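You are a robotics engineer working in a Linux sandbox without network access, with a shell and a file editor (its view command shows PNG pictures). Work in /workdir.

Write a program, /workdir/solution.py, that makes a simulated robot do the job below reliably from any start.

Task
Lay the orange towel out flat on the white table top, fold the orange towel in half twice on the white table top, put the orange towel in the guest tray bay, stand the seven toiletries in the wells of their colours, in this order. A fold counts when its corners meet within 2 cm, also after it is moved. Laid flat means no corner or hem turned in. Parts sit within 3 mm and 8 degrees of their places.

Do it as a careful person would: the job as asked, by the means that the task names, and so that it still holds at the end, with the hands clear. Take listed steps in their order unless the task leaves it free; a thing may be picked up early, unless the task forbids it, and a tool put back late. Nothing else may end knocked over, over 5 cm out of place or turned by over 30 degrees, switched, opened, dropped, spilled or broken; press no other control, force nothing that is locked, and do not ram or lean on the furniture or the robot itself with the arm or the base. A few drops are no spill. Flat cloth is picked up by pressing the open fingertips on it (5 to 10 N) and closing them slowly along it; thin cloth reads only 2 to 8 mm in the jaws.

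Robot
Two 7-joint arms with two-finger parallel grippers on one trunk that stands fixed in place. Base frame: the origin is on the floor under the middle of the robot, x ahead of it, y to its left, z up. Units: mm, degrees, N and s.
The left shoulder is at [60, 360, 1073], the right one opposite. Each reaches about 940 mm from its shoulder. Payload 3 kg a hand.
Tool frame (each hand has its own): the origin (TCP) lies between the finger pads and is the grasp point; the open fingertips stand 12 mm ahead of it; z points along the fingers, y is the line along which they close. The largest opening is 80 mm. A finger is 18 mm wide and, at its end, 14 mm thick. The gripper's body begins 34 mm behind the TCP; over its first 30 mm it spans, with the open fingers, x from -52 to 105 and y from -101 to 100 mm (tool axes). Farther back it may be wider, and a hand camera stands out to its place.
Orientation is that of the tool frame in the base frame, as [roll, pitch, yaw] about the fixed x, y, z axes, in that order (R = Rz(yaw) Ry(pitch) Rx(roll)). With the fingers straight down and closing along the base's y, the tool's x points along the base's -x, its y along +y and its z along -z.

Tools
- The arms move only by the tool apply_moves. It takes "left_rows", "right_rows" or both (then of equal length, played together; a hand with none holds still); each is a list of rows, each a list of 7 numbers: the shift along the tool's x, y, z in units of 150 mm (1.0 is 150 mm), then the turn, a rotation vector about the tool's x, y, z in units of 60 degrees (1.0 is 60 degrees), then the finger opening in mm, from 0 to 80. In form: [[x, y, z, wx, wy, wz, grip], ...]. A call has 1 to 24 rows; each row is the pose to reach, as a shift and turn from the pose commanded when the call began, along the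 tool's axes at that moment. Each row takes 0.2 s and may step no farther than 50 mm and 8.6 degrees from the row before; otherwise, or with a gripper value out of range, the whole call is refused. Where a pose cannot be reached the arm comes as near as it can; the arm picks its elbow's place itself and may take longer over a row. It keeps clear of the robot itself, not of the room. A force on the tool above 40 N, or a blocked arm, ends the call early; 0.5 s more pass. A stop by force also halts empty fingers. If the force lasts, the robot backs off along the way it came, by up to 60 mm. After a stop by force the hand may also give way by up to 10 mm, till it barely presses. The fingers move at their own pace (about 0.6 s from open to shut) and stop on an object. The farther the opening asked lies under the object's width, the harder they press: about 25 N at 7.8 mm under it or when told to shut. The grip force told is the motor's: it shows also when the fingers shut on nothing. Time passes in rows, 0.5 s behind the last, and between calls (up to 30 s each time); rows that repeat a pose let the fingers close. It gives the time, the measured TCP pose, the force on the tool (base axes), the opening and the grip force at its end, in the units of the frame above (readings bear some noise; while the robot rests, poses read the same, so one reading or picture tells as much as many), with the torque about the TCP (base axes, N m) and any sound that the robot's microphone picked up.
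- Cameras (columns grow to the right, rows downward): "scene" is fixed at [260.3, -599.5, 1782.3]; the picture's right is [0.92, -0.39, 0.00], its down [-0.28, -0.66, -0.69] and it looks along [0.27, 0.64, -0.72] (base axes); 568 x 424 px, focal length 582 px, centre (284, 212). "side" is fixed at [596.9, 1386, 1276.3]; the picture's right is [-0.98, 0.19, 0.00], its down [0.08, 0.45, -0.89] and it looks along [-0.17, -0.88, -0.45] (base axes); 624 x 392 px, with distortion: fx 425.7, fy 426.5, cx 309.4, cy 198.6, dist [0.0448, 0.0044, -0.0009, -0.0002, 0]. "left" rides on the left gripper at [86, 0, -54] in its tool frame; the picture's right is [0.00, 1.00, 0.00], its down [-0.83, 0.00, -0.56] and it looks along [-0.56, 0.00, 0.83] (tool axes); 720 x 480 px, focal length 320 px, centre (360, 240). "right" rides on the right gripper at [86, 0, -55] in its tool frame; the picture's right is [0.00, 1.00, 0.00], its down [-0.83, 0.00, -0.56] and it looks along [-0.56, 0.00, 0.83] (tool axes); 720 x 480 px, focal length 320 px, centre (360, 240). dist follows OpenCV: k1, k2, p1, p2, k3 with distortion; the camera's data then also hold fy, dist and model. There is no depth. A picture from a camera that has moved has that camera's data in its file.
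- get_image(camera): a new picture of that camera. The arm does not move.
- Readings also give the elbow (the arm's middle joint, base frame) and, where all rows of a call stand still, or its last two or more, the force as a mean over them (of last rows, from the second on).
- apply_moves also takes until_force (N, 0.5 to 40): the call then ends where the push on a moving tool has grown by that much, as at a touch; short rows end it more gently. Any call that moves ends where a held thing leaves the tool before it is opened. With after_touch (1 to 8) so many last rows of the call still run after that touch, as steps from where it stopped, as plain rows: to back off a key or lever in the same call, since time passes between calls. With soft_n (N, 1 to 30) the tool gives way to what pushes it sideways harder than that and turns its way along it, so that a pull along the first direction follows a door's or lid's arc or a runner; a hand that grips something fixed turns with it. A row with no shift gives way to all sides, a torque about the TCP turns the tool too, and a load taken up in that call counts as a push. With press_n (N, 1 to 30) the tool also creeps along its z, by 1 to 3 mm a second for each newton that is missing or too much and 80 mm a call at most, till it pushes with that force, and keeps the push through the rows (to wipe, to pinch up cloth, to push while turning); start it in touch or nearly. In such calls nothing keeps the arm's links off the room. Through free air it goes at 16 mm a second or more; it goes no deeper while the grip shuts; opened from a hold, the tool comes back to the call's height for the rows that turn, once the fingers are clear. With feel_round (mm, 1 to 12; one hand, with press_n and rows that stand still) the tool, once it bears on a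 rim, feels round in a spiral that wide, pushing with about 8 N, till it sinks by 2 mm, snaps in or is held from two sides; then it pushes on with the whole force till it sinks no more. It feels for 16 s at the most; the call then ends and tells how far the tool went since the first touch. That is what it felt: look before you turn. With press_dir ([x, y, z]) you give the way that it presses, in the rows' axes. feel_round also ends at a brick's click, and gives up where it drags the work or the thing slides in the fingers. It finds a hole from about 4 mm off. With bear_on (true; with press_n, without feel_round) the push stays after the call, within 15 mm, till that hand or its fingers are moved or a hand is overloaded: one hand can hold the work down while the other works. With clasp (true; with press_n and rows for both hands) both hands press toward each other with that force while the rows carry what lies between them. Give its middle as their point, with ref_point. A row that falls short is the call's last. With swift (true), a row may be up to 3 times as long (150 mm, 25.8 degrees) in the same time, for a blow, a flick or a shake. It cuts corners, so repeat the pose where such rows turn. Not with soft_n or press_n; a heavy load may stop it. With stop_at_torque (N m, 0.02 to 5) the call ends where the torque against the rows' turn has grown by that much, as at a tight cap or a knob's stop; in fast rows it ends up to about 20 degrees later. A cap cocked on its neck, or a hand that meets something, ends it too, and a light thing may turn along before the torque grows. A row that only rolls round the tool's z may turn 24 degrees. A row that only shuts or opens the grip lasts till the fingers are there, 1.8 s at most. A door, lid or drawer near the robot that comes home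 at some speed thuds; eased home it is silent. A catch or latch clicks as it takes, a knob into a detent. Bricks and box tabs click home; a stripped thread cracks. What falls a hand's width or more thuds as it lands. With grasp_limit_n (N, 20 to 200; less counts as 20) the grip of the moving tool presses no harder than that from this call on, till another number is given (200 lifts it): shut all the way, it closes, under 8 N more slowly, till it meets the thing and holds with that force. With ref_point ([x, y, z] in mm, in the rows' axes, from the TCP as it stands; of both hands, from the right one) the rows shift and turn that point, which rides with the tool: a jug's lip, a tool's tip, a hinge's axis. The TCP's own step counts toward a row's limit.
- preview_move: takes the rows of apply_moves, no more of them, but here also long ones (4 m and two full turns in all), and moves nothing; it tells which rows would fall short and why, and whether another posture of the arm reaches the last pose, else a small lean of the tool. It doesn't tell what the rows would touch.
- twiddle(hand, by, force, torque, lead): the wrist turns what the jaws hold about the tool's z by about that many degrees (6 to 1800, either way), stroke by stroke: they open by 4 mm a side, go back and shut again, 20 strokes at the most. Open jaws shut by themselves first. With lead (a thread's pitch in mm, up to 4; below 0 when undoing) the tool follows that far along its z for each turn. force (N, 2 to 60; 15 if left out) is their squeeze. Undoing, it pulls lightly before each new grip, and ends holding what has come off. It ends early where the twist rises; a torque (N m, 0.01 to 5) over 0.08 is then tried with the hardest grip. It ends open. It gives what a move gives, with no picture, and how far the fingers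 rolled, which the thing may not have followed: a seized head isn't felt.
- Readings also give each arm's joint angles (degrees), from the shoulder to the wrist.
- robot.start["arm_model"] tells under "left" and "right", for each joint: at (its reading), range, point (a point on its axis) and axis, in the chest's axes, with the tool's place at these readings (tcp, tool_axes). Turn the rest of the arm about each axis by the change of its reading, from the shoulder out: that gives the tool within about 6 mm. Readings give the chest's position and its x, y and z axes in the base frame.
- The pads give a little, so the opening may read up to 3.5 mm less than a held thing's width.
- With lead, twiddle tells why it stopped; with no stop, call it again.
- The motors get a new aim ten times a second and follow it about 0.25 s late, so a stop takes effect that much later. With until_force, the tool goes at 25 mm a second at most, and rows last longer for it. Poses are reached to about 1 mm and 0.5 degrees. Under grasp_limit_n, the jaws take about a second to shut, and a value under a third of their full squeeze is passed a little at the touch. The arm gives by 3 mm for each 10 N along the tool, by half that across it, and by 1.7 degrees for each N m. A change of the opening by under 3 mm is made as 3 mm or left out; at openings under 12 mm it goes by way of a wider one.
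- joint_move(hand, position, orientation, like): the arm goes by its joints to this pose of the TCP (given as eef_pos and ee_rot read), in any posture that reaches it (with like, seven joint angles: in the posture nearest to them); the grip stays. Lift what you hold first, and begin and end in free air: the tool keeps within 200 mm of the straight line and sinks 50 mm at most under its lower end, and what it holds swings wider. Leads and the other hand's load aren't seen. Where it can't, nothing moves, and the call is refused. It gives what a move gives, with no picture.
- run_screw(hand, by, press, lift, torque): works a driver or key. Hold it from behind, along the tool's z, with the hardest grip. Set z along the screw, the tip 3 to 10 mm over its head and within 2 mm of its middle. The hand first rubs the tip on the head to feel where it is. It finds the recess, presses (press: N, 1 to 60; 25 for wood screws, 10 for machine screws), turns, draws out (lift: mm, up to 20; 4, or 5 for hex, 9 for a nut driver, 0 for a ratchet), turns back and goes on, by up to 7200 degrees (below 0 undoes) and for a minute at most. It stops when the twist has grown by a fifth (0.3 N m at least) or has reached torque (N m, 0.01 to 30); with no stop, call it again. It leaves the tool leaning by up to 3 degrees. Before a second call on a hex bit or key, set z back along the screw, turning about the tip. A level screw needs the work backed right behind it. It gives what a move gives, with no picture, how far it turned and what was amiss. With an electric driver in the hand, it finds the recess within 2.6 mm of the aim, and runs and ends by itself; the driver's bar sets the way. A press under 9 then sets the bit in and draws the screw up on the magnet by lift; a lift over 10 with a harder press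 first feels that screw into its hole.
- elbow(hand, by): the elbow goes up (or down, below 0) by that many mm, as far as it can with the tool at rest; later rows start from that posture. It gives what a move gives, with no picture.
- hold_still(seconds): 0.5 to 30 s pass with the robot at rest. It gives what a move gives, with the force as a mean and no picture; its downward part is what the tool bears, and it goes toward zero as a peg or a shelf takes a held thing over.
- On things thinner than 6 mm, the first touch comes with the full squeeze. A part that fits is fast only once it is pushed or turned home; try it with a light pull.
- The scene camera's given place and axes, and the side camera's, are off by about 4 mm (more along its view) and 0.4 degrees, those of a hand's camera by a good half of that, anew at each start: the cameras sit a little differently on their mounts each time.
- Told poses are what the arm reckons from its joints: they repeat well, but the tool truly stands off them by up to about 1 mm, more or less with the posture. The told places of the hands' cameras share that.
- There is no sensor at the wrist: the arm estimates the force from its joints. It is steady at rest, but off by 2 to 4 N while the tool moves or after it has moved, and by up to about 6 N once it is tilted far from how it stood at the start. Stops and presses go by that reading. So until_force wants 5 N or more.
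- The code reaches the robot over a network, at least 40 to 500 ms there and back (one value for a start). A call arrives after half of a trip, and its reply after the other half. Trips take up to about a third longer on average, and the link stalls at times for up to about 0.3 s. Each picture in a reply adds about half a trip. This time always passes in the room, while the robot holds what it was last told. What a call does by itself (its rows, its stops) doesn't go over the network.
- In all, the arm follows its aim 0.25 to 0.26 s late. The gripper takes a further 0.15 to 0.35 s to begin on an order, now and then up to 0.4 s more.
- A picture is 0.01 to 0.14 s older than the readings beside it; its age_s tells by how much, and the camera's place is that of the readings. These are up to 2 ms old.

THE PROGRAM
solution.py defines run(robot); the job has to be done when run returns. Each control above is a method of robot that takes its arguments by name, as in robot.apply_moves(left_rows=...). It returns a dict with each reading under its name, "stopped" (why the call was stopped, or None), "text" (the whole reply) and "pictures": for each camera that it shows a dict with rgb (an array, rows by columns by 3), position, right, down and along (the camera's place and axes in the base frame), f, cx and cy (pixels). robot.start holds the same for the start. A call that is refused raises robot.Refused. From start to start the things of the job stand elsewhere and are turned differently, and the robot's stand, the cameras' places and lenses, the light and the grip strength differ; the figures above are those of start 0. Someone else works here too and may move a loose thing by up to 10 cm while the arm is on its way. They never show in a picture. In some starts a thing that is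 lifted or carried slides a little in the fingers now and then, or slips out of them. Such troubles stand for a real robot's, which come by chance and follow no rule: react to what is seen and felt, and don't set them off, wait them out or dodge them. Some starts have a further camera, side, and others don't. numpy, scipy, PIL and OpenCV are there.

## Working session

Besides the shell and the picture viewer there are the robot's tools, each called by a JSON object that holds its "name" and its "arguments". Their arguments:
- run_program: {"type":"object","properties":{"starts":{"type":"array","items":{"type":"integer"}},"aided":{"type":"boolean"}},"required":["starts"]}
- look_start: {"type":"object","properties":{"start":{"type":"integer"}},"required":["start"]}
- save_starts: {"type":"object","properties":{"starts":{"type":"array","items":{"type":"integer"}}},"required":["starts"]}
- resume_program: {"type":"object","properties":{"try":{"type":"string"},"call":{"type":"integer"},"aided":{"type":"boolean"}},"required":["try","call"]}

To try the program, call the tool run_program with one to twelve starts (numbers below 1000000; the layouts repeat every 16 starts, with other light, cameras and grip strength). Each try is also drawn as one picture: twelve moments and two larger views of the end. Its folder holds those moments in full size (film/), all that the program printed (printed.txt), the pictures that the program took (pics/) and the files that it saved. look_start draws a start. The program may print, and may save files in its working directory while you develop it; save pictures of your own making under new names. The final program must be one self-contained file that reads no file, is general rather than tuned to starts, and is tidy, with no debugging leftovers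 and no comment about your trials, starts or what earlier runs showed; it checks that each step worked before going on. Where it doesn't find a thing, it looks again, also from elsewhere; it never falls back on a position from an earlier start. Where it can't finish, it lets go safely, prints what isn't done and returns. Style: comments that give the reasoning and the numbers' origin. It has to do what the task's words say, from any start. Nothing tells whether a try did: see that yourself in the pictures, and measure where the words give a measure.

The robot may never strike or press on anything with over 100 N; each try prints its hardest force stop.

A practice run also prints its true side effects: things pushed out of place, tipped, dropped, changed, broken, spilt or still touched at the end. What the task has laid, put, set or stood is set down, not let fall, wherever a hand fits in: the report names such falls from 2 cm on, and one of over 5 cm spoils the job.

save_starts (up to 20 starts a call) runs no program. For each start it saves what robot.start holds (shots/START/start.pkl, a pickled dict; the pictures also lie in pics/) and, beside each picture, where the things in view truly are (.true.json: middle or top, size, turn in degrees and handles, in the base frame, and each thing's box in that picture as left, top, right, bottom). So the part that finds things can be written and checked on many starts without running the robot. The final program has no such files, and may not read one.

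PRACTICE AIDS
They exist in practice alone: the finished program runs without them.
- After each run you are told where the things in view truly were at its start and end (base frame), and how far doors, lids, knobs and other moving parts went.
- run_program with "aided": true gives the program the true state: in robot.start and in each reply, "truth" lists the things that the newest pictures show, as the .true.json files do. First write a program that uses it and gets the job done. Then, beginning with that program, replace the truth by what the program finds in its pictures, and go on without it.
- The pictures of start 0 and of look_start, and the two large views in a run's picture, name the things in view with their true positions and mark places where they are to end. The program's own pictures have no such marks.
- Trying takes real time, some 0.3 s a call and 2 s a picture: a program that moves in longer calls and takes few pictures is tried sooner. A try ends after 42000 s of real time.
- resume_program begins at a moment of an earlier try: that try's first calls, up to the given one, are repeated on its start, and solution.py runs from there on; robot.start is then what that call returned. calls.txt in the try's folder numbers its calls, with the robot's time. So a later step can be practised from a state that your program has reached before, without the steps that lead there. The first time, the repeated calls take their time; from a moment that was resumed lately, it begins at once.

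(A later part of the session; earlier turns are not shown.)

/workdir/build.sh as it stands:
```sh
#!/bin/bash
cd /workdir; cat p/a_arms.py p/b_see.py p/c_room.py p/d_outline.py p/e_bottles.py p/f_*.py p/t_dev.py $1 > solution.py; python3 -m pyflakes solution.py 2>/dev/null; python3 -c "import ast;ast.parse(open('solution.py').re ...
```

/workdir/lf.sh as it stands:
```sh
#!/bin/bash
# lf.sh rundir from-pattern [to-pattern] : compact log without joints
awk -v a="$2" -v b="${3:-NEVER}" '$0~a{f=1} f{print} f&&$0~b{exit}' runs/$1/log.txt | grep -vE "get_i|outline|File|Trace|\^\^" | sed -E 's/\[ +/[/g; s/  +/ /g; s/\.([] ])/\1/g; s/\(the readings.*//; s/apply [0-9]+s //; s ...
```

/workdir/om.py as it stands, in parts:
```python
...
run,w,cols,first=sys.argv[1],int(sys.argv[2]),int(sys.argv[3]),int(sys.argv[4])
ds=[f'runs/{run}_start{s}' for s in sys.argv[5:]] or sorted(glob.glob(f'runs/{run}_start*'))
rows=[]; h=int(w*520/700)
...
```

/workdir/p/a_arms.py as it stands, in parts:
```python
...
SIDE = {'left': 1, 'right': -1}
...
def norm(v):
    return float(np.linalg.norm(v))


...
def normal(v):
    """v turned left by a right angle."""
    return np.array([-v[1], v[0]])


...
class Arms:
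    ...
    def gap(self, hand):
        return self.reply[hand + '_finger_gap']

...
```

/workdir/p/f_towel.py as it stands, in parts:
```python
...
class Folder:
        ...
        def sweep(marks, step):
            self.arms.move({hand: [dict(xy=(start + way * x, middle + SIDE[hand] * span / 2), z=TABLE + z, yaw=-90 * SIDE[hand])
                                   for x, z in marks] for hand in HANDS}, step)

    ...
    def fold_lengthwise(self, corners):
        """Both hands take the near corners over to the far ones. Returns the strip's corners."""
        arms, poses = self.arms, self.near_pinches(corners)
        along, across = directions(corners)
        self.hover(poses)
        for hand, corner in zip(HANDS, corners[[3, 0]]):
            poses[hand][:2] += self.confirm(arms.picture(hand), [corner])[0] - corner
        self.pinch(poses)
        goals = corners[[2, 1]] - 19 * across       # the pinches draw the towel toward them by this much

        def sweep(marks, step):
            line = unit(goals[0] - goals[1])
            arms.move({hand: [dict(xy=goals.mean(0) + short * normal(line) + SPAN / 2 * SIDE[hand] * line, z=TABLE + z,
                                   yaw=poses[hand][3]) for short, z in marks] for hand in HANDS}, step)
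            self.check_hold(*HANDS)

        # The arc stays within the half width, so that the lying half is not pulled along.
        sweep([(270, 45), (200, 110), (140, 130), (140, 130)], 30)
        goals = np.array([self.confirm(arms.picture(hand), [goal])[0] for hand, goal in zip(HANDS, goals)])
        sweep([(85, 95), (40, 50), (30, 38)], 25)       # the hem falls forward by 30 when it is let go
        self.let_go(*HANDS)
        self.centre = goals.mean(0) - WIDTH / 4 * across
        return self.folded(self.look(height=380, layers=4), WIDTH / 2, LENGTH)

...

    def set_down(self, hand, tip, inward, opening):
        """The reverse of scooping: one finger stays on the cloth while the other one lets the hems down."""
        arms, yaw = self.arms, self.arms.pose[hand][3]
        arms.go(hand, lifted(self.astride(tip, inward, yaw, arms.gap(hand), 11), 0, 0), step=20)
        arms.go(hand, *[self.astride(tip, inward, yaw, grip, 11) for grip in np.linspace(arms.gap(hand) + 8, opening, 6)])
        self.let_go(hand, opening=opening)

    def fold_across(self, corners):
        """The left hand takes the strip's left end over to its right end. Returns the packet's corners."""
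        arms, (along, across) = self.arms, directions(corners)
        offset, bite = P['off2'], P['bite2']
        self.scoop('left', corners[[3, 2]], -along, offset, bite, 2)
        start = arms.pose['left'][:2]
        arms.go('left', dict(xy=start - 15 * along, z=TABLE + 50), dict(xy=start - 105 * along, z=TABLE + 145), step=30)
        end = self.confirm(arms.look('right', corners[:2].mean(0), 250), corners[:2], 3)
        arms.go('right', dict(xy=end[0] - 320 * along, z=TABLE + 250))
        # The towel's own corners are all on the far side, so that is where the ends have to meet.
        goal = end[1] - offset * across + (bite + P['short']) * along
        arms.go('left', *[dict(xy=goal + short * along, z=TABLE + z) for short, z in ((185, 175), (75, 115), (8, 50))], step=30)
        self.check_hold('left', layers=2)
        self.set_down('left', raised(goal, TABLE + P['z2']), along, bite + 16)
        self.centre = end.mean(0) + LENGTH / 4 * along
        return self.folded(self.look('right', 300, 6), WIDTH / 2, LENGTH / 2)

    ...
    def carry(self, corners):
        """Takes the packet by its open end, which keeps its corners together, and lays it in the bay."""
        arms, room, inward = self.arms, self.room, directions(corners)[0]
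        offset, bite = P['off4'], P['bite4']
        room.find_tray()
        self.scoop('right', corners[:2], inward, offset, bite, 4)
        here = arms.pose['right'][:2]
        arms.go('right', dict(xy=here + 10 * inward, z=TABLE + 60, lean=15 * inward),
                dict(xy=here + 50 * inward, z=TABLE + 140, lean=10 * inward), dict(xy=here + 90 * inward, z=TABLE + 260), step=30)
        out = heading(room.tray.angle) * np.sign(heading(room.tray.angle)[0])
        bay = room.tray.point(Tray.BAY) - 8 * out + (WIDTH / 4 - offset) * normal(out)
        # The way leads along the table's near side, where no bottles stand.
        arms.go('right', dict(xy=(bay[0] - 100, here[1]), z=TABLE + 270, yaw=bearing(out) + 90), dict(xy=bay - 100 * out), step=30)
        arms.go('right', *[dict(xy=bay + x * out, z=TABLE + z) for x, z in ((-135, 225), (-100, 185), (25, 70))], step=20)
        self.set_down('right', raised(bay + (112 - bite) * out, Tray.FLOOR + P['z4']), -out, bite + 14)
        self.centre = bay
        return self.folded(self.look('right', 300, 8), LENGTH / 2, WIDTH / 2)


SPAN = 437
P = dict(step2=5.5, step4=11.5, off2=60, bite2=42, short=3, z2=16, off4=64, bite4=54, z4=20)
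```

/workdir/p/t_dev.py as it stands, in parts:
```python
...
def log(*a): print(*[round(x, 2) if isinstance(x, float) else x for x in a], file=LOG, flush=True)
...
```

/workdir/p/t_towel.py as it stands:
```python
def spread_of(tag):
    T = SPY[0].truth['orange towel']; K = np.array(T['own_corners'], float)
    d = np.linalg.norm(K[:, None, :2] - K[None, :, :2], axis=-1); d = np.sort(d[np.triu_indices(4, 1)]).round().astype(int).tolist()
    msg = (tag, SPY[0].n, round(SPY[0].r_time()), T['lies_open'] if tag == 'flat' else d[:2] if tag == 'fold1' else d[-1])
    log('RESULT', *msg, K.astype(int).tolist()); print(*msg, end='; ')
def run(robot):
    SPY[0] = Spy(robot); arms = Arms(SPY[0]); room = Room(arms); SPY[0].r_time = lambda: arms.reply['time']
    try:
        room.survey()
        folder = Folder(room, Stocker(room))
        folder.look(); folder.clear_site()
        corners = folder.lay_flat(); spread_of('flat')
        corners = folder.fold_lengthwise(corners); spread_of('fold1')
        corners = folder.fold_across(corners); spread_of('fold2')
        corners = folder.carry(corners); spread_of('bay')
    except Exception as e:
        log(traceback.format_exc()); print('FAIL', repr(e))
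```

{"name": "resume_program", "arguments": {"try": "035_start50", "call": 84, "aided": true}}

```text
start 50: the program ran to its end; ended at 329 s after 50 calls; force stops 0; side effects: none; picture: runs/038_start50/film.png
truly, at the start (base frame, mm): orange towel middle [484.0, 142.0, 763.0], its own corners [[437.0, 98.0, 743.0], [525.0, 34.0, 745.0], [534.0, 290.0, 744.0], [413.0, 103.0, 769.0]], 25% lying open; white table top top [565.0, 40.0, 740.0], turned -90.0 degrees; guest tray bay top [440.0, -218.0, 746.0], turned -90.0 degrees; green shampoo miniature middle [712.0, 6.0, 782.0], turned -133.0 degrees; yellow conditioner miniature middle [801.0, -186.0, 782.0], turned 49.0 degrees; blue shower gel miniature middle [690.0, -220.0, 777.0], turned 156.0 degrees; pink body lotion miniature middle [605.0, -490.0, 777.0], turned 99.0 degrees; purple bath foam miniature middle [830.0, -397.0, 785.0], turned -3.0 degrees; white hand wash miniature middle [547.0, -37.0, 779.0], turned -98.0 degrees; red face cream pot middle [719.0, -88.0, 765.0], turned -110.0 degrees; hand towel middle [832.0, -6.0, 965.0], its own corners [[837.0, -146.0, 828.0], [844.0, 135.0, 835.0], [824.0, 127.0, 853.0], [824.0, -144.0, 859.0]], 8% lying open; bamboo guest tray middle [440.0, -250.0, 753.0], turned -90.0 degrees
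truly, at the end (base frame, mm): orange towel middle [418.0, -224.0, 758.0], its own corners [[533.0, -143.0, 755.0], [531.0, -149.0, 749.0], [508.0, -155.0, 768.0], [535.0, -152.0, 762.0]], 25% lying open; white table top top [565.0, 40.0, 740.0], turned -90.0 degrees; guest tray bay top [440.0, -218.0, 746.0], turned -90.0 degrees; green shampoo miniature middle [712.0, 6.0, 782.0], turned -133.0 degrees; yellow conditioner miniature middle [801.0, -186.0, 782.0], turned 49.0 degrees; blue shower gel miniature middle [690.0, -220.0, 777.0], turned 156.0 degrees; pink body lotion miniature middle [605.0, -490.0, 777.0], turned 99.0 degrees; purple bath foam miniature middle [830.0, -397.0, 785.0], turned -3.0 degrees; white hand wash miniature middle [547.0, -37.0, 779.0], turned -98.0 degrees; red face cream pot middle [719.0, -88.0, 765.0], turned -110.0 degrees; bamboo guest tray middle [440.0, -250.0, 753.0], turned -90.0 degrees; folded pyjama top middle [487.0, 793.0, 771.0], turned -89.0 degrees; folded pyjama top middle [490.0, 798.0, 750.0], turned -91.0 degrees; hand towel middle [832.0, -6.0, 965.0], its own corners [[837.0, -146.0, 828.0], [844.0, 135.0, 835.0], [824.0, 127.0, 853.0], [824.0, -144.0, 859.0]], 8% lying open
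fold1 19 258 [5, 9]; fold2 35 293 25; bay 50 329 28;
```

```bash
cd /workdir; for r in 036_start54 037_start58 038_start50; do echo == $r; ./lf.sh $r "RESULT fold1" NEVER 140 | grep -vE "corner|^ \[|sides" | sed -E 's/\] [0-9.]+ [0-9.]+$//; s/, / /g; s/TRUTH //' | uniq | awk '/^\[/{if(l)print l; l=$0; t=0; next} /^ \[\[/{if(!t)l=l" "$0; t=1; next} {if(l)print l; l=""; print}' | grep -E "\[\[" | cut -c1-175; done
```

```text
== 036_start54
RESULT fold1 19 203 [3 5] [[678 12 743] [681 13 755] [680 484 756] [679 489 743]]
[23] L [628.4 452 756.9] [-174 0 180] F [0 3.7 5.1] gap 14.7   [[678 14 743] [681 15 755] [675 469 775] [666 482 745]
[24] L [628.9 449.6 759 ] [-173 0 180] F [2.2 1.9 8.1] gap 9.6   [[678 14 743] [681 15 755] [670 467 780] [664 477 743]
[25] L [627.6 343.6 884.4] [180 0 -180] F [0.7 1.1 -2.5] gap 7.7   [[678 14 743] [681 15 755] [670 353 903] [665 370 872]
[28] R [532.5 -309.6 990.3] [180 0 -180] F [2.1 0.1 -2.4] gap 80.0   [[678 14 743] [681 15 755] [670 353 902] [665 370 871]
[29] L [624.1 68.1 789.4] [180 0 -180] F [0.2 2.6 -0.8] gap 7.7   [[678 14 743] [681 15 755] [667 76 808] [664 93 776]
[30] L [624.7 54.4 767.2] [167 0 180] F [0.9 2.6 2 ] gap 7.7   [[679 13 743] [682 14 754] [667 49 790] [665 80 767]
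[31] L [625.1 30.4 764.2] [171 -0 -180] F [1.1 2.3 5 ] gap 57.9   [[680 -23 743] [683 -22 753] [674 -13 763] [667 1 770]
[32] L [624 30.1 846.6] [171 -0 180] F [2.7 1.6 -2.5] gap 58.2   [[678 -24 743] [682 -23 753] [676 -15 757] [669 0 770]
RESULT fold2 35 241 26 [[678 -24 743] [682 -23 753] [676 -15 757] [669 0 770]]
[40] R [614.2 -3.2 763.7] [172 0 177] F [0.8 -0.6 1.7] gap 69.9   [[678 -24 743] [682 -23 753] [675 -15 757] [668 2 774]
[41] R [617 18.8 761.4] [167 0 177] F [0.7 -3.6 6.2] gap 23.1   [[668 -21 752] [670 -22 757] [670 4 789] [665 23 789]
[42] R [617.2 21.3 765.1] [166 1 178] F [1.2 0.4 9.8] gap 12.3   [[663 -17 754] [666 -19 759] [670 19 796] [660 38 796]
[43] R [618.7 111 1000.2] [180 -0 177] F [0.6 -1.3 -2.3] gap 11.7   [[671 76 993] [672 76 1000] [675 122 1023] [652 153 1007]
[44] R [433.2 -307.6 1010.1] [-180 -0 -90] F [0.2 0.3 -1.5] gap 11.2   [[469 -256 998] [471 -252 1006] [422 -246 1028] [395 -267 1018]
[45] R [558.5 -306.2 810.4] [180 -0 -90] F [-0.9 -0.8 -1 ] gap 11.2   [[598 -259 803] [599 -252 811] [554 -243 827] [529 -259 824]
[46] R [599.7 -306.5 777.7] [168 -0 -90] F [-0.1 -0.6 1.4] gap 11.3   [[640 -263 763] [641 -254 771] [602 -243 793] [578 -258 799]
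[47] R [626.8 -306.3 775 ] [172 -0 -90] F [-0.1 -0.6 -0.6] gap 67.9   [[652 -253 749] [649 -245 755] [631 -245 764] [622 -251 775]
RESULT bay 50 279 30 [[652 -253 749] [649 -245 755] [631 -245 764] [622 -251 775]]
== 037_start58
RESULT fold1 16 232 [4 9] [[703 15 754] [699 16 743] [696 489 743] [705 490 752]]
[19] L [648 476.4 759 ] [-176 0 180] F [-0.1 0 2.7] gap 58.2   [[703 15 754] [699 16 743] [696 489 743] [705 491 753]
[20] L [649.1 457.3 757.4] [-174 0 180] F [0.6 2.8 9.6] gap 13.2   [[703 20 754] [699 19 743] [691 477 754] [699 479 762]
[21] L [649.2 454.1 758.6] [-174 0 -180] F [-0.2 2.5 11 ] gap 8.4   [[703 20 754] [699 19 743] [690 474 753] [698 477 760]
[22] L [647.7 347.7 884.5] [-180 0 -180] F [0.6 -1 1 ] gap 7.3   [[703 20 754] [699 19 743] [689 367 879] [697 371 885]
[23] R [644 -11.7 904.3] [180 -26 -180] F [-1.2 0.5 1 ] gap 80.1   [[703 20 754] [699 19 743] [689 368 880] [696 371 886]
[25] R [554 -300.9 990.8] [180 0 180] F [0.5 0.8 0.7] gap 80.1   [[703 20 754] [699 19 743] [689 367 880] [696 371 886]
[26] L [646.1 71.3 789.5] [-180 0 -180] F [-0.9 1 2.2] gap 7.3   [[703 20 754] [699 19 743] [688 91 784] [695 94 791]
[27] L [646.1 57.3 768.3] [167 0 180] F [-0.1 -1.8 5.5] gap 7.3   [[703 18 753] [699 17 743] [688 76 770] [695 77 778]
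[28] L [646.3 32.4 765.2] [171 0 -180] F [-0.8 3.2 5.4] gap 57.4   [[703 -15 750] [699 -15 743] [689 4 768] [698 -18 762]
[29] L [645.7 32.7 849 ] [171 0 -180] F [-0.9 0.9 0.2] gap 58.0   [[703 -15 749] [699 -15 743] [694 1 768] [700 -19 756]
RESULT fold2 32 269 21 [[703 -15 749] [699 -15 743] [694 1 768] [700 -19 756]]
[37] R [636.2 2.3 762.9] [172 0 177] F [-2 0.2 2.4] gap 70.0   [[703 -15 749] [699 -15 743] [693 2 770] [700 -19 756]
[38] R [638.1 23.5 761.5] [166 0 177] F [-1 -1.1 5.3] gap 21.6 row 15 (right hand): the held thing left the tool  [[683 -12 749] [675 -12 745] [690 16 786] [683 -12 760]
[39] R [637.9 24.1 760 ] [166 0 177] F [-0.6 -2.6 9.4] gap 21.6   [[682 -12 749] [674 -12 744] [688 16 786] [682 -12 759]
[40] R [637.9 25.5 761.1] [166 0 177] F [-1.8 -0.1 8.9] gap 13.4   [[678 -10 752] [670 -10 746] [689 23 789] [682 -6 765]
[41] R [640.9 116.1 999.1] [180 0 177] F [-0.5 -0.1 -0.4] gap 12.0   [[681 81 988] [658 70 982] [696 129 1020] [691 89 1006]
[42] R [479.8 -307.3 1008.6] [180 -0 -90] F [0 1.2 -0.9] gap 11.5   [[509 -257 1008] [527 -289 990] [459 -260 1032] [502 -255 1019]
[43] R [604.3 -307 808.7] [180 -0 -90] F [-1.7 1.1 0.8] gap 11.5   [[633 -256 808] [651 -288 785] [584 -261 834] [626 -255 819]
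[44] R [646 -307 775.2] [168 0 -90] F [-1.5 -0.4 -0.1] gap 11.5   [[680 -263 769] [677 -269 750] [644 -260 803] [672 -258 780]
[45] R [673.3 -306.8 772.1] [172 -0 -90] F [-1.8 1.1 1.7] gap 68.6   [[688 -252 749] [679 -265 749] [667 -256 787] [689 -253 759]
[46] R [672.9 -307.3 856.6] [172 -0 -90] F [-1.5 -0.5 -0.3] gap 68.3   [[688 -252 749] [679 -265 749] [670 -253 783] [689 -252 758]
== 038_start50
RESULT fold1 19 258 [5 9] [[575 113 755] [570 113 743] [567 588 743] [576 586 753]]
[22] L [520.3 574.2 759.6] [-176 0 180] F [2.1 -0.1 2.4] gap 58.0   [[575 113 755] [570 113 743] [567 588 743] [576 587 753]
[23] L [520.8 554.2 757.3] [-173 0 180] F [0 2.5 8.3] gap 14.0   [[575 116 755] [570 116 743] [560 576 752] [568 577 763]
[24] L [520.6 551.4 758.4] [-173 0 180] F [-0.6 -0.2 10.1] gap 9.1   [[575 116 755] [570 116 743] [558 574 751] [566 576 762]
[25] L [518.6 445.1 883.9] [-180 0 180] F [-1 1.6 2.1] gap 7.9   [[575 116 755] [570 116 743] [556 469 876] [565 470 884]
[26] R [540.9 111.2 897.4] [180 -34 -180] F [-1.3 -2.9 2.4] gap 80.0   [[575 116 755] [570 116 743] [556 469 877] [565 471 884]
[28] R [424 -204.4 989.3] [180 0 -180] F [-0.5 -0.4 -0.3] gap 80.0   [[575 116 755] [570 116 743] [556 469 876] [565 471 884]
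[29] L [515.9 166.9 789.6] [-180 0 180] F [0.5 0.8 2.9] gap 7.9   [[575 116 755] [570 116 743] [553 190 781] [562 192 791]
[30] L [515.5 153.1 767.8] [167 0 180] F [-0.3 2 5.7] gap 7.8   [[575 113 754] [569 113 743] [555 175 767] [562 175 777]
[31] L [516 129.9 764.7] [171 -0 -180] F [-0.1 2.8 7.6] gap 57.9   [[575 81 751] [570 81 743] [553 103 768] [564 79 760]
[32] L [515.3 128.9 848.5] [171 0 180] F [0.1 0.8 2.9] gap 58.2   [[575 80 750] [569 80 743] [559 99 767] [566 78 756]
RESULT fold2 35 293 25 [[575 80 750] [569 80 743] [559 99 767] [566 78 756]]
[40] R [509 97.8 763.1] [172 0 177] F [-0.5 -1.5 3.2] gap 69.9   [[575 80 750] [569 80 743] [557 101 772] [566 78 756]
[41] R [511.4 119.9 760.7] [167 0 177] F [-1.7 -4.4 6.4] gap 23.3   [[566 82 753] [556 82 744] [554 111 782] [563 95 786]
[42] R [511.7 121.9 764.1] [166 0 177] F [-0.8 -0.5 9.6] gap 12.5   [[563 87 763] [552 87 754] [553 123 789] [564 103 791]
[43] R [515 211 1000.2] [180 -0 177] F [-0.2 -1.6 -1.7] gap 11.8   [[573 183 1000] [560 178 995] [557 222 1020] [571 206 1029]
[44] R [330.9 -208.7 1009.4] [-180 -0 -90] F [-0.5 0.5 -0.2] gap 11.4   [[354 -148 1009] [363 -160 1000] [304 -163 1015] [320 -152 1036]
[45] R [456.8 -208.9 810.3] [180 -0 -90] F [-1.6 -1.4 0.2] gap 11.4   [[485 -151 811] [492 -167 807] [440 -161 818] [466 -152 831]
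[46] R [497.6 -208.7 777.4] [168 0 -90] F [-3.4 -0.4 1.7] gap 11.4   [[525 -151 773] [528 -162 757] [491 -162 791] [509 -153 800]
[47] R [525.5 -208.2 774.1] [173 0 -90] F [0.2 -1.6 -0.1] gap 67.7   [[533 -143 755] [531 -149 749] [506 -155 768] [535 -152 763]
[48] R [525 -209.4 858.3] [173 0 -90] F [-0.5 -1.7 0.7] gap 67.7   [[533 -143 755] [531 -149 749] [508 -155 768] [535 -152 762]
RESULT bay 50 329 28 [[533 -143 755] [531 -149 749] [508 -155 768] [535 -152 762]]
```

```bash
cd /workdir; tail -12 runs/037_start58/log.txt | grep -E "outline|sides" | cut -c1-250; python3 - <<'E'
s=open('p/f_towel.py').read()
s=s.replace("def set_down(self, hand, tip, inward, opening):","def set_down(self, hand, tip, inward, opening, step):")
s=s.replace("arms.gap(hand), 11), 0, 0)","arms.gap(hand), step), 0, 0)").replace("yaw, grip, 11)","yaw, grip, step)")
s=s.replace("along, bite + 16)","along, bite + 16, 3)").replace("-out, bite + 14)","-out, bite + 14, 11)")
s=s.replace("goal = end[1] - offset * across","goal = end[1] - (offset - 4) * across")
s=s.replace("short * normal(line) + SPAN / 2 * SIDE[hand] * line","short * normal(line) + (SPAN / 2 * SIDE[hand] - P['shear']) * line")
s=s.replace("sweep([(85, 95), (40, 50), (30, 38)], 25)       # the hem falls forward by 30","sweep([(90, 95), (45, 50), (35, 38)], 25)       # the hem falls forward by 35")
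s=s.replace("SPAN = 437","SPAN = 431").replace("z2=16","z2=22, shear=8")
open('p/f_towel.py','w').write(s)
t=open('p/t_towel.py').read()
t=t.replace("""        corners = folder.fold_across(corners); spread_of('fold2')
        corners = folder.carry(corners); spread_of('bay')
    except Exception as e:
""","""        corners = folder.fold_across(corners); spread_of('fold2')
        corners = folder.carry(corners); spread_of('bay')
    except Exception as e:
        spread_of('fail')
""")
open('p/t_towel.py','w').write(t)
E
cat > st.py <<'E'
import sys,re,glob,json,numpy as np
# st.py run... : corner offsets per stage, layers ordered L1..L4
for run in sys.argv[1:]:
  for d in sorted(glob.glob(f'runs/{run}_start*')):
    R={}; txt=open(d+'/log.txt').read()
    for m in re.finditer(r'^RESULT (\w+) (\d+) (\d+) (.*?) (\[\[.*\]\])',txt,re.M): R[m[1]]=(np.array(json.loads(m[5]),float),m[2],m[3])
    o=d[5:].replace('_start','/')+' '
    if 'flat' in R: o+=f"flat@{R['flat'][1]} "
    if 'fold1' in R:
        K=R['fold1'][0]; i=np.argsort(K[:,1]); r=sorted(i[:2],key=lambda j:K[j,2]); l=sorted(i[2:],key=lambda j:K[j,2])
        if 'flat' in R:
            F=R['flat'][0]; r=sorted(r,key=lambda j:-F[j,0]); l=sorted(l,key=lambda j:-F[j,0])
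        L=[r[0],r[1],l[1],l[0]]
        f=lambda v:'(%+d %+d)'%tuple(v)
        o+=f"f1@{R['fold1'][1]} R{f((K[L[1]]-K[L[0]])[:2])} L{f((K[L[2]]-K[L[3]])[:2])}"
        for tag in ('fold2','bay','fail'):
            if tag in R:
                K=R[tag][0][L]; D=(K-K[0])[1:,:2]; sp=np.linalg.norm(K[:,None,:2]-K[None,:,:2],axis=-1).max()
                D=np.c_[D[:,1],D[:,0]] if K[0,1]<R['fold1'][0][:,1].min()-100 else np.c_[D[:,0],-D[:,1]]
                o+=f" | {tag}@{R[tag][1]} {''.join(map(f,D))} ={sp:.0f}"
    print(o, len(re.findall('TROUBLE',txt)) or '', *re.findall(r'Trouble: (.*)',txt)[-1:])
E
python3 st.py 035 036 037 038; ./build.sh p/t_towel.py
```

```text
   outline [ 562.7 -307.9] area 0.25 True [([446.0, -375.0], 93, 1.6), ([664.0, -395.0], 114, 5.6), ([686.0, -253.0], 101, 1.5), ([443.0, -225.0], 83, 1.3)]
   sides [218.5 143.6 244.7 150.2] area 0.25
035/50 flat@64 f1@84 R(+5 +0) L(+9 -2)  the towel slipped from the fingers
035/52 flat@128 f1@144 R(+5 +2) L(+7 +3) | fold2@162 (+7 -5)(+1 +28)(-3 +13) =34 2 a fold went wrong
035/54 flat@49 f1@65 R(+3 +1) L(+1 -5) | fold2@80 (+3 -1)(-6 +14)(-8 +6) =17 | bay@99 (+2 +6)(-9 +23)(-10 +20) =25 
035/55 flat@61 f1@77 R(+11 +1) L(+9 +4)  a fold went wrong
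035/58 flat@65 f1@81 R(+4 -1) L(+9 +1)  the towel slipped from the fingers
035/63 flat@86 f1@103 R(+4 -4) L(+5 -2)  a fold went wrong
036/54 f1@19 R(+3 +1) L(+1 -5) | fold2@35 (+4 -1)(-2 -9)(-9 -24) =26 | bay@50 (+8 -3)(+8 -21)(+2 -30) =30 
037/58 f1@16 R(+4 -1) L(+9 +1) | fold2@32 (+4 +0)(+1 +4)(-5 -16) =21  a fold went wrong
038/50 f1@19 R(+5 +0) L(+9 -2) | fold2@35 (+6 +0)(-3 +2)(-10 -19) =25 | bay@50 (+6 +2)(-3 +4)(-6 -23) =28 
```

{"name": "run_program", "arguments": {"starts": [54,58,55,61,50,63,57,62], "aided": true}}

```text
start 54: the program ran to its end; ended at 288 s after 111 calls; force stops 0; side effects: none; picture: runs/039_start54/film.png
truly, at the start (base frame, mm): orange towel middle [567.0, 154.0, 758.0], its own corners [[503.0, 118.0, 743.0], [579.0, 35.0, 743.0], [664.0, 288.0, 744.0], [428.0, 244.0, 744.0]], 32% lying open; white table top top [665.0, -60.0, 740.0], turned -90.0 degrees; guest tray bay top [540.0, -318.0, 746.0], turned -90.0 degrees; green shampoo miniature middle [929.0, -421.0, 782.0], turned -34.0 degrees; yellow conditioner miniature middle [826.0, -351.0, 782.0], turned 142.0 degrees; blue shower gel miniature middle [820.0, -219.0, 777.0], turned -80.0 degrees; pink body lotion miniature middle [745.0, -366.0, 777.0], turned 168.0 degrees; purple bath foam miniature middle [738.0, -484.0, 785.0], turned -38.0 degrees; white hand wash miniature middle [706.0, -134.0, 779.0], turned -15.0 degrees; red face cream pot middle [831.0, -423.0, 765.0], turned 140.0 degrees; bamboo guest tray middle [540.0, -350.0, 753.0], turned -90.0 degrees; hand towel middle [932.0, -106.0, 965.0], its own corners [[937.0, -246.0, 828.0], [944.0, 34.0, 835.0], [924.0, 26.0, 853.0], [924.0, -244.0, 859.0]], 8% lying open
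truly, at the end (base frame, mm): orange towel middle [528.0, -323.0, 762.0], its own corners [[614.0, -273.0, 748.0], [644.0, -259.0, 760.0], [642.0, -261.0, 767.0], [650.0, -259.0, 772.0]], 24% lying open; white table top top [665.0, -60.0, 740.0], turned -90.0 degrees; guest tray bay top [540.0, -318.0, 746.0], turned -90.0 degrees; green shampoo miniature middle [929.0, -421.0, 782.0], turned -34.0 degrees; yellow conditioner miniature middle [826.0, -351.0, 782.0], turned 142.0 degrees; blue shower gel miniature middle [820.0, -219.0, 777.0], turned -80.0 degrees; pink body lotion miniature middle [745.0, -366.0, 777.0], turned 168.0 degrees; purple bath foam miniature middle [738.0, -484.0, 785.0], turned -38.0 degrees; white hand wash miniature middle [706.0, -134.0, 779.0], turned -15.0 degrees; red face cream pot middle [831.0, -423.0, 765.0], turned 140.0 degrees; bamboo guest tray middle [540.0, -350.0, 753.0], turned -90.0 degrees; folded pyjama top middle [587.0, 693.0, 771.0], turned -89.0 degrees; folded pyjama top middle [590.0, 697.0, 750.0], turned -91.0 degrees; hand towel middle [932.0, -106.0, 965.0], its own corners [[937.0, -246.0, 828.0], [944.0, 34.0, 835.0], [924.0, 26.0, 853.0], [924.0, -244.0, 859.0]], 8% lying open
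flat 62 167 0.99; fold1 78 211 [9, 17]; fold2 94 247 13; bay 111 287 39;

start 58: the program ran to its end; ended at 275 s after 114 calls; force stops 0; side effects: none; picture: runs/039_start58/film.png
truly, at the start (base frame, mm): orange towel middle [689.0, 71.0, 762.0], its own corners [[625.0, 48.0, 743.0], [682.0, -41.0, 744.0], [805.0, 195.0, 744.0], [581.0, 98.0, 763.0]], 27% lying open; white table top top [715.0, -60.0, 740.0], turned -90.0 degrees; guest tray bay top [590.0, -318.0, 746.0], turned -90.0 degrees; green shampoo miniature middle [793.0, -366.0, 782.0], turned -135.0 degrees; yellow conditioner miniature middle [883.0, -309.0, 782.0], turned 124.0 degrees; blue shower gel miniature middle [889.0, -125.0, 777.0], turned 74.0 degrees; pink body lotion miniature middle [838.0, -205.0, 777.0], turned -99.0 degrees; purple bath foam miniature middle [856.0, -439.0, 785.0], turned -33.0 degrees; white hand wash miniature middle [716.0, -174.0, 779.0], turned -153.0 degrees; red face cream pot middle [788.0, -57.0, 765.0], turned 176.0 degrees; bamboo guest tray middle [590.0, -350.0, 753.0], turned -90.0 degrees
truly, at the end (base frame, mm): orange towel middle [570.0, -316.0, 760.0], its own corners [[676.0, -244.0, 749.0], [648.0, -250.0, 749.0], [686.0, -256.0, 769.0], [688.0, -255.0, 750.0]], 25% lying open; white table top top [715.0, -60.0, 740.0], turned -90.0 degrees; guest tray bay top [590.0, -318.0, 746.0], turned -90.0 degrees; green shampoo miniature middle [793.0, -366.0, 782.0], turned -135.0 degrees; yellow conditioner miniature middle [883.0, -309.0, 782.0], turned 124.0 degrees; blue shower gel miniature middle [889.0, -125.0, 777.0], turned 74.0 degrees; pink body lotion miniature middle [838.0, -205.0, 777.0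], turned -99.0 degrees; purple bath foam miniature middle [856.0, -439.0, 785.0], turned -33.0 degrees; white hand wash miniature middle [716.0, -174.0, 779.0], turned -153.0 degrees; red face cream pot middle [788.0, -57.0, 765.0], turned 176.0 degrees; bamboo guest tray middle [590.0, -350.0, 753.0], turned -90.0 degrees; folded pyjama top middle [637.0, 693.0, 771.0], turned -89.0 degrees; folded pyjama top middle [640.0, 698.0, 750.0], turned -91.0 degrees; hand towel middle [982.0, -105.0, 965.0], its own corners [[987.0, -246.0, 828.0], [994.0, 35.0, 835.0], [974.0, 27.0, 853.0], [974.0, -244.0, 859.0]], 8% lying open
flat 65 166 0.99; fold1 81 199 [9, 10]; fold2 98 237 16; bay 114 275 40;

start 55: the program ran to its end; ended at 307 s after 119 calls; force stops 1, the hardest at 40 N; side effects: none; picture: runs/039_start55/film.png
truly, at the start (base frame, mm): orange towel middle [614.0, 132.0, 762.0], its own corners [[567.0, 91.0, 743.0], [654.0, 28.0, 746.0], [674.0, 274.0, 744.0], [499.0, 113.0, 747.0]], 25% lying open; white table top top [665.0, 40.0, 740.0], turned -90.0 degrees; guest tray bay top [540.0, -218.0, 746.0], turned -90.0 degrees; green shampoo miniature middle [776.0, -479.0, 782.0], turned 21.0 degrees; yellow conditioner miniature middle [830.0, -80.0, 782.0], turned -157.0 degrees; blue shower gel miniature middle [708.0, -464.0, 777.0], turned -96.0 degrees; pink body lotion miniature middle [887.0, -230.0, 777.0], turned -93.0 degrees; purple bath foam miniature middle [627.0, -34.0, 785.0], turned -129.0 degrees; white hand wash miniature middle [833.0, -169.0, 779.0], turned 66.0 degrees; red face cream pot middle [844.0, -293.0, 765.0], turned 17.0 degrees; bamboo guest tray middle [540.0, -250.0, 753.0], turned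 -90.0 degrees; hand towel middle [932.0, -5.0, 965.0], its own corners [[937.0, -146.0, 828.0], [944.0, 135.0, 835.0], [924.0, 127.0, 853.0], [924.0, -144.0, 859.0]], 8% lying open
truly, at the end (base frame, mm): orange towel middle [524.0, -214.0, 761.0], its own corners [[629.0, -145.0, 759.0], [618.0, -164.0, 749.0], [632.0, -149.0, 793.0], [640.0, -151.0, 779.0]], 25% lying open; white table top top [665.0, 40.0, 740.0], turned -90.0 degrees; guest tray bay top [540.0, -218.0, 746.0], turned -90.0 degrees; green shampoo miniature middle [776.0, -479.0, 782.0], turned 21.0 degrees; yellow conditioner miniature middle [830.0, -80.0, 782.0], turned -157.0 degrees; blue shower gel miniature middle [708.0, -464.0, 777.0], turned -96.0 degrees; pink body lotion miniature middle [887.0, -230.0, 777.0], turned -93.0 degrees; purple bath foam miniature middle [627.0, -34.0, 785.0], turned -129.0 degrees; white hand wash miniature middle [833.0, -169.0, 779.0], turned 66.0 degrees; red face cream pot middle [844.0, -293.0, 765.0], turned 17.0 degrees; bamboo guest tray middle [540.0, -250.0, 753.0], turned -90.0 degrees; folded pyjama top middle [587.0, 793.0, 771.0], turned -89.0 degrees; folded pyjama top middle [590.0, 798.0, 750.0], turned -91.0 degrees; hand towel middle [932.0, -5.0, 965.0], its own corners [[937.0, -146.0, 828.0], [944.0, 135.0, 835.0], [924.0, 127.0, 853.0], [924.0, -144.0, 859.0]], 8% lying open
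flat 71 196 0.99; fold1 87 230 [10, 11]; fold2 104 268 11; bay 119 306 26;

start 61: the program ran to its end; ended at 390 s after 149 calls; force stops 0; side effects: none; picture: runs/039_start61/film.png
truly, at the start (base frame, mm): orange towel middle [437.0, 68.0, 761.0], its own corners [[392.0, 23.0, 743.0], [488.0, -34.0, 743.0], [490.0, 213.0, 743.0], [302.0, 36.0, 743.0]], 26% lying open; white table top top [565.0, -60.0, 740.0], turned -90.0 degrees; guest tray bay top [440.0, -318.0, 746.0], turned -90.0 degrees; green shampoo miniature middle [531.0, -156.0, 782.0], turned -26.0 degrees; yellow conditioner miniature middle [736.0, -282.0, 782.0], turned 133.0 degrees; blue shower gel miniature middle [674.0, -188.0, 777.0], turned -104.0 degrees; pink body lotion miniature middle [644.0, -401.0, 777.0], turned -47.0 degrees; purple bath foam miniature middle [639.0, -243.0, 785.0], turned -13.0 degrees; white hand wash miniature middle [827.0, -463.0, 779.0], turned 36.0 degrees; red face cream pot middle [671.0, -116.0, 765.0], turned 155.0 degrees; hand towel middle [832.0, -106.0, 965.0], its own corners [[837.0, -246.0, 828.0], [844.0, 35.0, 835.0], [824.0, 27.0, 853.0], [824.0, -244.0, 859.0]], 8% lying open; bamboo guest tray middle [440.0, -350.0, 753.0], turned -90.0 degrees
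truly, at the end (base frame, mm): orange towel middle [417.0, -328.0, 761.0], its own corners [[477.0, -252.0, 749.0], [508.0, -249.0, 749.0], [530.0, -252.0, 749.0], [534.0, -254.0, 753.0]], 25% lying open; white table top top [565.0, -60.0, 740.0], turned -90.0 degrees; guest tray bay top [440.0, -318.0, 746.0], turned -90.0 degrees; green shampoo miniature middle [531.0, -156.0, 782.0], turned -26.0 degrees; yellow conditioner miniature middle [736.0, -282.0, 782.0], turned 133.0 degrees; blue shower gel miniature middle [674.0, -188.0, 777.0], turned -104.0 degrees; pink body lotion miniature middle [644.0, -401.0, 777.0], turned -47.0 degrees; purple bath foam miniature middle [639.0, -243.0, 785.0], turned -13.0 degrees; white hand wash miniature middle [827.0, -463.0, 779.0], turned 36.0 degrees; red face cream pot middle [746.0, -89.0, 765.0], turned 25.0 degrees; bamboo guest tray middle [440.0, -350.0, 753.0], turned -90.0 degrees; folded pyjama top middle [487.0, 693.0, 771.0], turned -89.0 degrees; folded pyjama top middle [490.0, 698.0, 750.0], turned -91.0 degrees; hand towel middle [832.0, -106.0, 965.0], its own corners [[837.0, -246.0, 828.0], [844.0, 35.0, 835.0], [824.0, 27.0, 853.0], [824.0, -244.0, 859.0]], 8% lying open
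flat 98 274 0.99; fold1 114 311 [8, 12]; fold2 134 354 14; bay 149 390 57;

start 50: the program ran to its end; ended at 281 s after 116 calls; force stops 0; side effects: none; picture: runs/039_start50/film.png
truly, at the start (base frame, mm): orange towel middle [484.0, 142.0, 763.0], its own corners [[437.0, 98.0, 743.0], [525.0, 34.0, 745.0], [534.0, 290.0, 744.0], [413.0, 103.0, 769.0]], 25% lying open; white table top top [565.0, 40.0, 740.0], turned -90.0 degrees; guest tray bay top [440.0, -218.0, 746.0], turned -90.0 degrees; green shampoo miniature middle [712.0, 6.0, 782.0], turned -133.0 degrees; yellow conditioner miniature middle [801.0, -186.0, 782.0], turned 49.0 degrees; blue shower gel miniature middle [690.0, -220.0, 777.0], turned 156.0 degrees; pink body lotion miniature middle [605.0, -490.0, 777.0], turned 99.0 degrees; purple bath foam miniature middle [830.0, -397.0, 785.0], turned -3.0 degrees; white hand wash miniature middle [547.0, -37.0, 779.0], turned -98.0 degrees; red face cream pot middle [719.0, -88.0, 765.0], turned -110.0 degrees; hand towel middle [832.0, -6.0, 965.0], its own corners [[837.0, -146.0, 828.0], [844.0, 135.0, 835.0], [824.0, 127.0, 853.0], [824.0, -144.0, 859.0]], 8% lying open; bamboo guest tray middle [440.0, -250.0, 753.0], turned -90.0 degrees
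truly, at the end (base frame, mm): orange towel middle [411.0, -219.0, 765.0], its own corners [[517.0, -143.0, 749.0], [376.0, -292.0, 751.0], [542.0, -151.0, 755.0], [543.0, -156.0, 749.0]], 24% lying open; white table top top [565.0, 40.0, 740.0], turned -90.0 degrees; guest tray bay top [440.0, -218.0, 746.0], turned -90.0 degrees; green shampoo miniature middle [712.0, 6.0, 782.0], turned -133.0 degrees; yellow conditioner miniature middle [801.0, -186.0, 782.0], turned 49.0 degrees; blue shower gel miniature middle [690.0, -220.0, 777.0], turned 156.0 degrees; pink body lotion miniature middle [605.0, -490.0, 777.0], turned 99.0 degrees; purple bath foam miniature middle [830.0, -397.0, 785.0], turned -3.0 degrees; white hand wash miniature middle [547.0, -37.0, 779.0], turned -98.0 degrees; red face cream pot middle [719.0, -88.0, 765.0], turned -110.0 degrees; bamboo guest tray middle [440.0, -250.0, 753.0], turned -90.0 degrees; folded pyjama top middle [487.0, 793.0, 771.0], turned -89.0 degrees; folded pyjama top middle [490.0, 798.0, 750.0], turned -91.0 degrees; hand towel middle [832.0, -6.0, 965.0], its own corners [[837.0, -146.0, 828.0], [844.0, 135.0, 835.0], [824.0, 127.0, 853.0], [824.0, -144.0, 859.0]], 8% lying open
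flat 64 168 1.0; fold1 84 206 [9, 12]; fold2 100 244 26; bay 116 281 218;

start 63: the program ran to its end; ended at 434 s after 167 calls; force stops 0; side effects: none; picture: runs/039_start63/film.png
truly, at the start (base frame, mm): orange towel middle [579.0, 184.0, 762.0], its own corners [[517.0, 164.0, 743.0], [573.0, 72.0, 743.0], [686.0, 301.0, 744.0], [466.0, 198.0, 757.0]], 27% lying open; white table top top [615.0, 90.0, 740.0], turned -90.0 degrees; guest tray bay top [490.0, -168.0, 746.0], turned -90.0 degrees; green shampoo miniature middle [721.0, 183.0, 782.0], turned -132.0 degrees; yellow conditioner miniature middle [785.0, -152.0, 782.0], turned -107.0 degrees; blue shower gel miniature middle [856.0, -142.0, 777.0], turned -179.0 degrees; pink body lotion miniature middle [711.0, -226.0, 777.0], turned 49.0 degrees; purple bath foam miniature middle [829.0, -368.0, 785.0], turned -43.0 degrees; white hand wash miniature middle [773.0, 50.0, 779.0], turned 143.0 degrees; red face cream pot middle [699.0, 54.0, 765.0], turned 82.0 degrees; bamboo guest tray middle [490.0, -200.0, 753.0], turned -90.0 degrees
truly, at the end (base frame, mm): orange towel middle [529.0, 239.0, 752.0], its own corners [[588.0, 116.0, 752.0], [595.0, 119.0, 743.0], [600.0, 129.0, 768.0], [592.0, 127.0, 758.0]], 28% lying open; white table top top [615.0, 90.0, 740.0], turned -90.0 degrees; guest tray bay top [490.0, -168.0, 746.0], turned -90.0 degrees; green shampoo miniature middle [792.0, 210.0, 782.0], turned -134.0 degrees; yellow conditioner miniature middle [785.0, -152.0, 782.0], turned -107.0 degrees; blue shower gel miniature middle [856.0, -142.0, 777.0], turned -179.0 degrees; pink body lotion miniature middle [711.0, -226.0, 777.0], turned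 49.0 degrees; purple bath foam miniature middle [829.0, -368.0, 785.0], turned -43.0 degrees; white hand wash miniature middle [773.0, 50.0, 779.0], turned 143.0 degrees; red face cream pot middle [699.0, 54.0, 765.0], turned 82.0 degrees; folded pyjama top middle [537.0, 843.0, 771.0], turned -89.0 degrees; hand towel middle [882.0, 44.0, 965.0], its own corners [[887.0, -96.0, 828.0], [894.0, 185.0, 835.0], [874.0, 177.0, 853.0], [874.0, -94.0, 859.0]], 8% lying open; folded pyjama top middle [540.0, 848.0, 750.0], turned -91.0 degrees
flat 134 362 0.97; fold1 151 398 [9, 13]; fail 167 434 18; FAIL Trouble('a fold went wrong')

start 57: the program ran to its end; ended at 275 s after 111 calls; force stops 0; side effects: none; picture: runs/039_start57/film.png
truly, at the start (base frame, mm): orange towel middle [511.0, 182.0, 760.0], its own corners [[444.0, 150.0, 743.0], [528.0, 68.0, 743.0], [594.0, 318.0, 744.0], [397.0, 205.0, 769.0]], 28% lying open; white table top top [615.0, -10.0, 740.0], turned -90.0 degrees; guest tray bay top [490.0, -268.0, 746.0], turned -90.0 degrees; green shampoo miniature middle [718.0, -147.0, 782.0], turned 12.0 degrees; yellow conditioner miniature middle [623.0, -101.0, 782.0], turned 28.0 degrees; blue shower gel miniature middle [706.0, -87.0, 777.0], turned 73.0 degrees; pink body lotion miniature middle [783.0, -281.0, 777.0], turned -7.0 degrees; purple bath foam miniature middle [753.0, -488.0, 785.0], turned 145.0 degrees; white hand wash miniature middle [695.0, -252.0, 779.0], turned -70.0 degrees; red face cream pot middle [791.0, -223.0, 765.0], turned 129.0 degrees; bamboo guest tray middle [490.0, -300.0, 753.0], turned -90.0 degrees; hand towel middle [882.0, -56.0, 965.0], its own corners [[887.0, -196.0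, 828.0], [894.0, 85.0, 835.0], [874.0, 77.0, 853.0], [874.0, -194.0, 859.0]], 8% lying open
truly, at the end (base frame, mm): orange towel middle [467.0, -270.0, 762.0], its own corners [[562.0, -195.0, 753.0], [565.0, -274.0, 752.0], [587.0, -203.0, 756.0], [583.0, -203.0, 749.0]], 25% lying open; white table top top [615.0, -10.0, 740.0], turned -90.0 degrees; guest tray bay top [490.0, -268.0, 746.0], turned -90.0 degrees; green shampoo miniature middle [718.0, -147.0, 782.0], turned 12.0 degrees; yellow conditioner miniature middle [623.0, -101.0, 782.0], turned 28.0 degrees; blue shower gel miniature middle [706.0, -87.0, 777.0], turned 73.0 degrees; pink body lotion miniature middle [783.0, -281.0, 777.0], turned -7.0 degrees; purple bath foam miniature middle [753.0, -488.0, 785.0], turned 145.0 degrees; white hand wash miniature middle [695.0, -252.0, 779.0], turned -70.0 degrees; red face cream pot middle [791.0, -223.0, 765.0], turned 129.0 degrees; bamboo guest tray middle [490.0, -300.0, 753.0], turned -90.0 degrees; folded pyjama top middle [537.0, 743.0, 771.0], turned -89.0 degrees; folded pyjama top middle [540.0, 748.0, 750.0], turned -91.0 degrees; hand towel middle [882.0, -56.0, 965.0], its own corners [[887.0, -196.0, 828.0], [894.0, 85.0, 835.0], [874.0, 77.0, 853.0], [874.0, -194.0, 859.0]], 8% lying open
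flat 61 160 1.0; fold1 77 197 [8, 11]; fold2 96 238 17; bay 111 275 79;

start 62: the program ran to its end; ended at 312 s after 122 calls; force stops 0; side effects: none; picture: runs/039_start62/film.png
truly, at the start (base frame, mm): orange towel middle [461.0, 125.0, 762.0], its own corners [[398.0, 102.0, 743.0], [449.0, 6.0, 746.0], [574.0, 245.0, 744.0], [373.0, 146.0, 753.0]], 26% lying open; white table top top [565.0, -10.0, 740.0], turned -90.0 degrees; guest tray bay top [440.0, -268.0, 746.0], turned -90.0 degrees; green shampoo miniature middle [760.0, -65.0, 782.0], turned 88.0 degrees; yellow conditioner miniature middle [741.0, -126.0, 782.0], turned 91.0 degrees; blue shower gel miniature middle [643.0, -217.0, 777.0], turned 144.0 degrees; pink body lotion miniature middle [821.0, -288.0, 777.0], turned 35.0 degrees; purple bath foam miniature middle [754.0, -478.0, 785.0], turned 65.0 degrees; white hand wash miniature middle [697.0, -398.0, 779.0], turned -58.0 degrees; red face cream pot middle [679.0, -484.0, 765.0], turned 37.0 degrees; hand towel middle [832.0, -56.0, 965.0], its own corners [[837.0, -196.0, 828.0], [844.0, 85.0, 835.0], [824.0, 77.0, 853.0], [824.0, -194.0, 859.0]], 8% lying open
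truly, at the end (base frame, mm): orange towel middle [534.0, 168.0, 752.0], its own corners [[599.0, 48.0, 748.0], [601.0, 52.0, 743.0], [610.0, 60.0, 767.0], [605.0, 52.0, 757.0]], 27% lying open; white table top top [565.0, -10.0, 740.0], turned -90.0 degrees; guest tray bay top [440.0, -268.0, 746.0], turned -90.0 degrees; green shampoo miniature middle [760.0, -65.0, 782.0], turned 88.0 degrees; yellow conditioner miniature middle [741.0, -126.0, 782.0], turned 91.0 degrees; blue shower gel miniature middle [643.0, -217.0, 777.0], turned 144.0 degrees; pink body lotion miniature middle [821.0, -288.0, 777.0], turned 35.0 degrees; purple bath foam miniature middle [754.0, -478.0, 785.0], turned 65.0 degrees; white hand wash miniature middle [697.0, -398.0, 779.0], turned -58.0 degrees; red face cream pot middle [679.0, -484.0, 765.0], turned 37.0 degrees; folded pyjama top middle [487.0, 743.0, 771.0], turned -89.0 degrees; folded pyjama top middle [490.0, 748.0, 750.0], turned -91.0 degrees; hand towel middle [832.0, -56.0, 965.0], its own corners [[837.0, -196.0, 828.0], [844.0, 85.0, 835.0], [824.0, 77.0, 853.0], [824.0, -194.0, 859.0]], 8% lying open; bamboo guest tray middle [440.0, -300.0, 753.0], turned -90.0 degrees
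flat 83 223 0.99; fold1 102 269 [7, 9]; fold2 118 304 16; fail 122 312 16; FAIL Trouble('the towel is not where it was')
```

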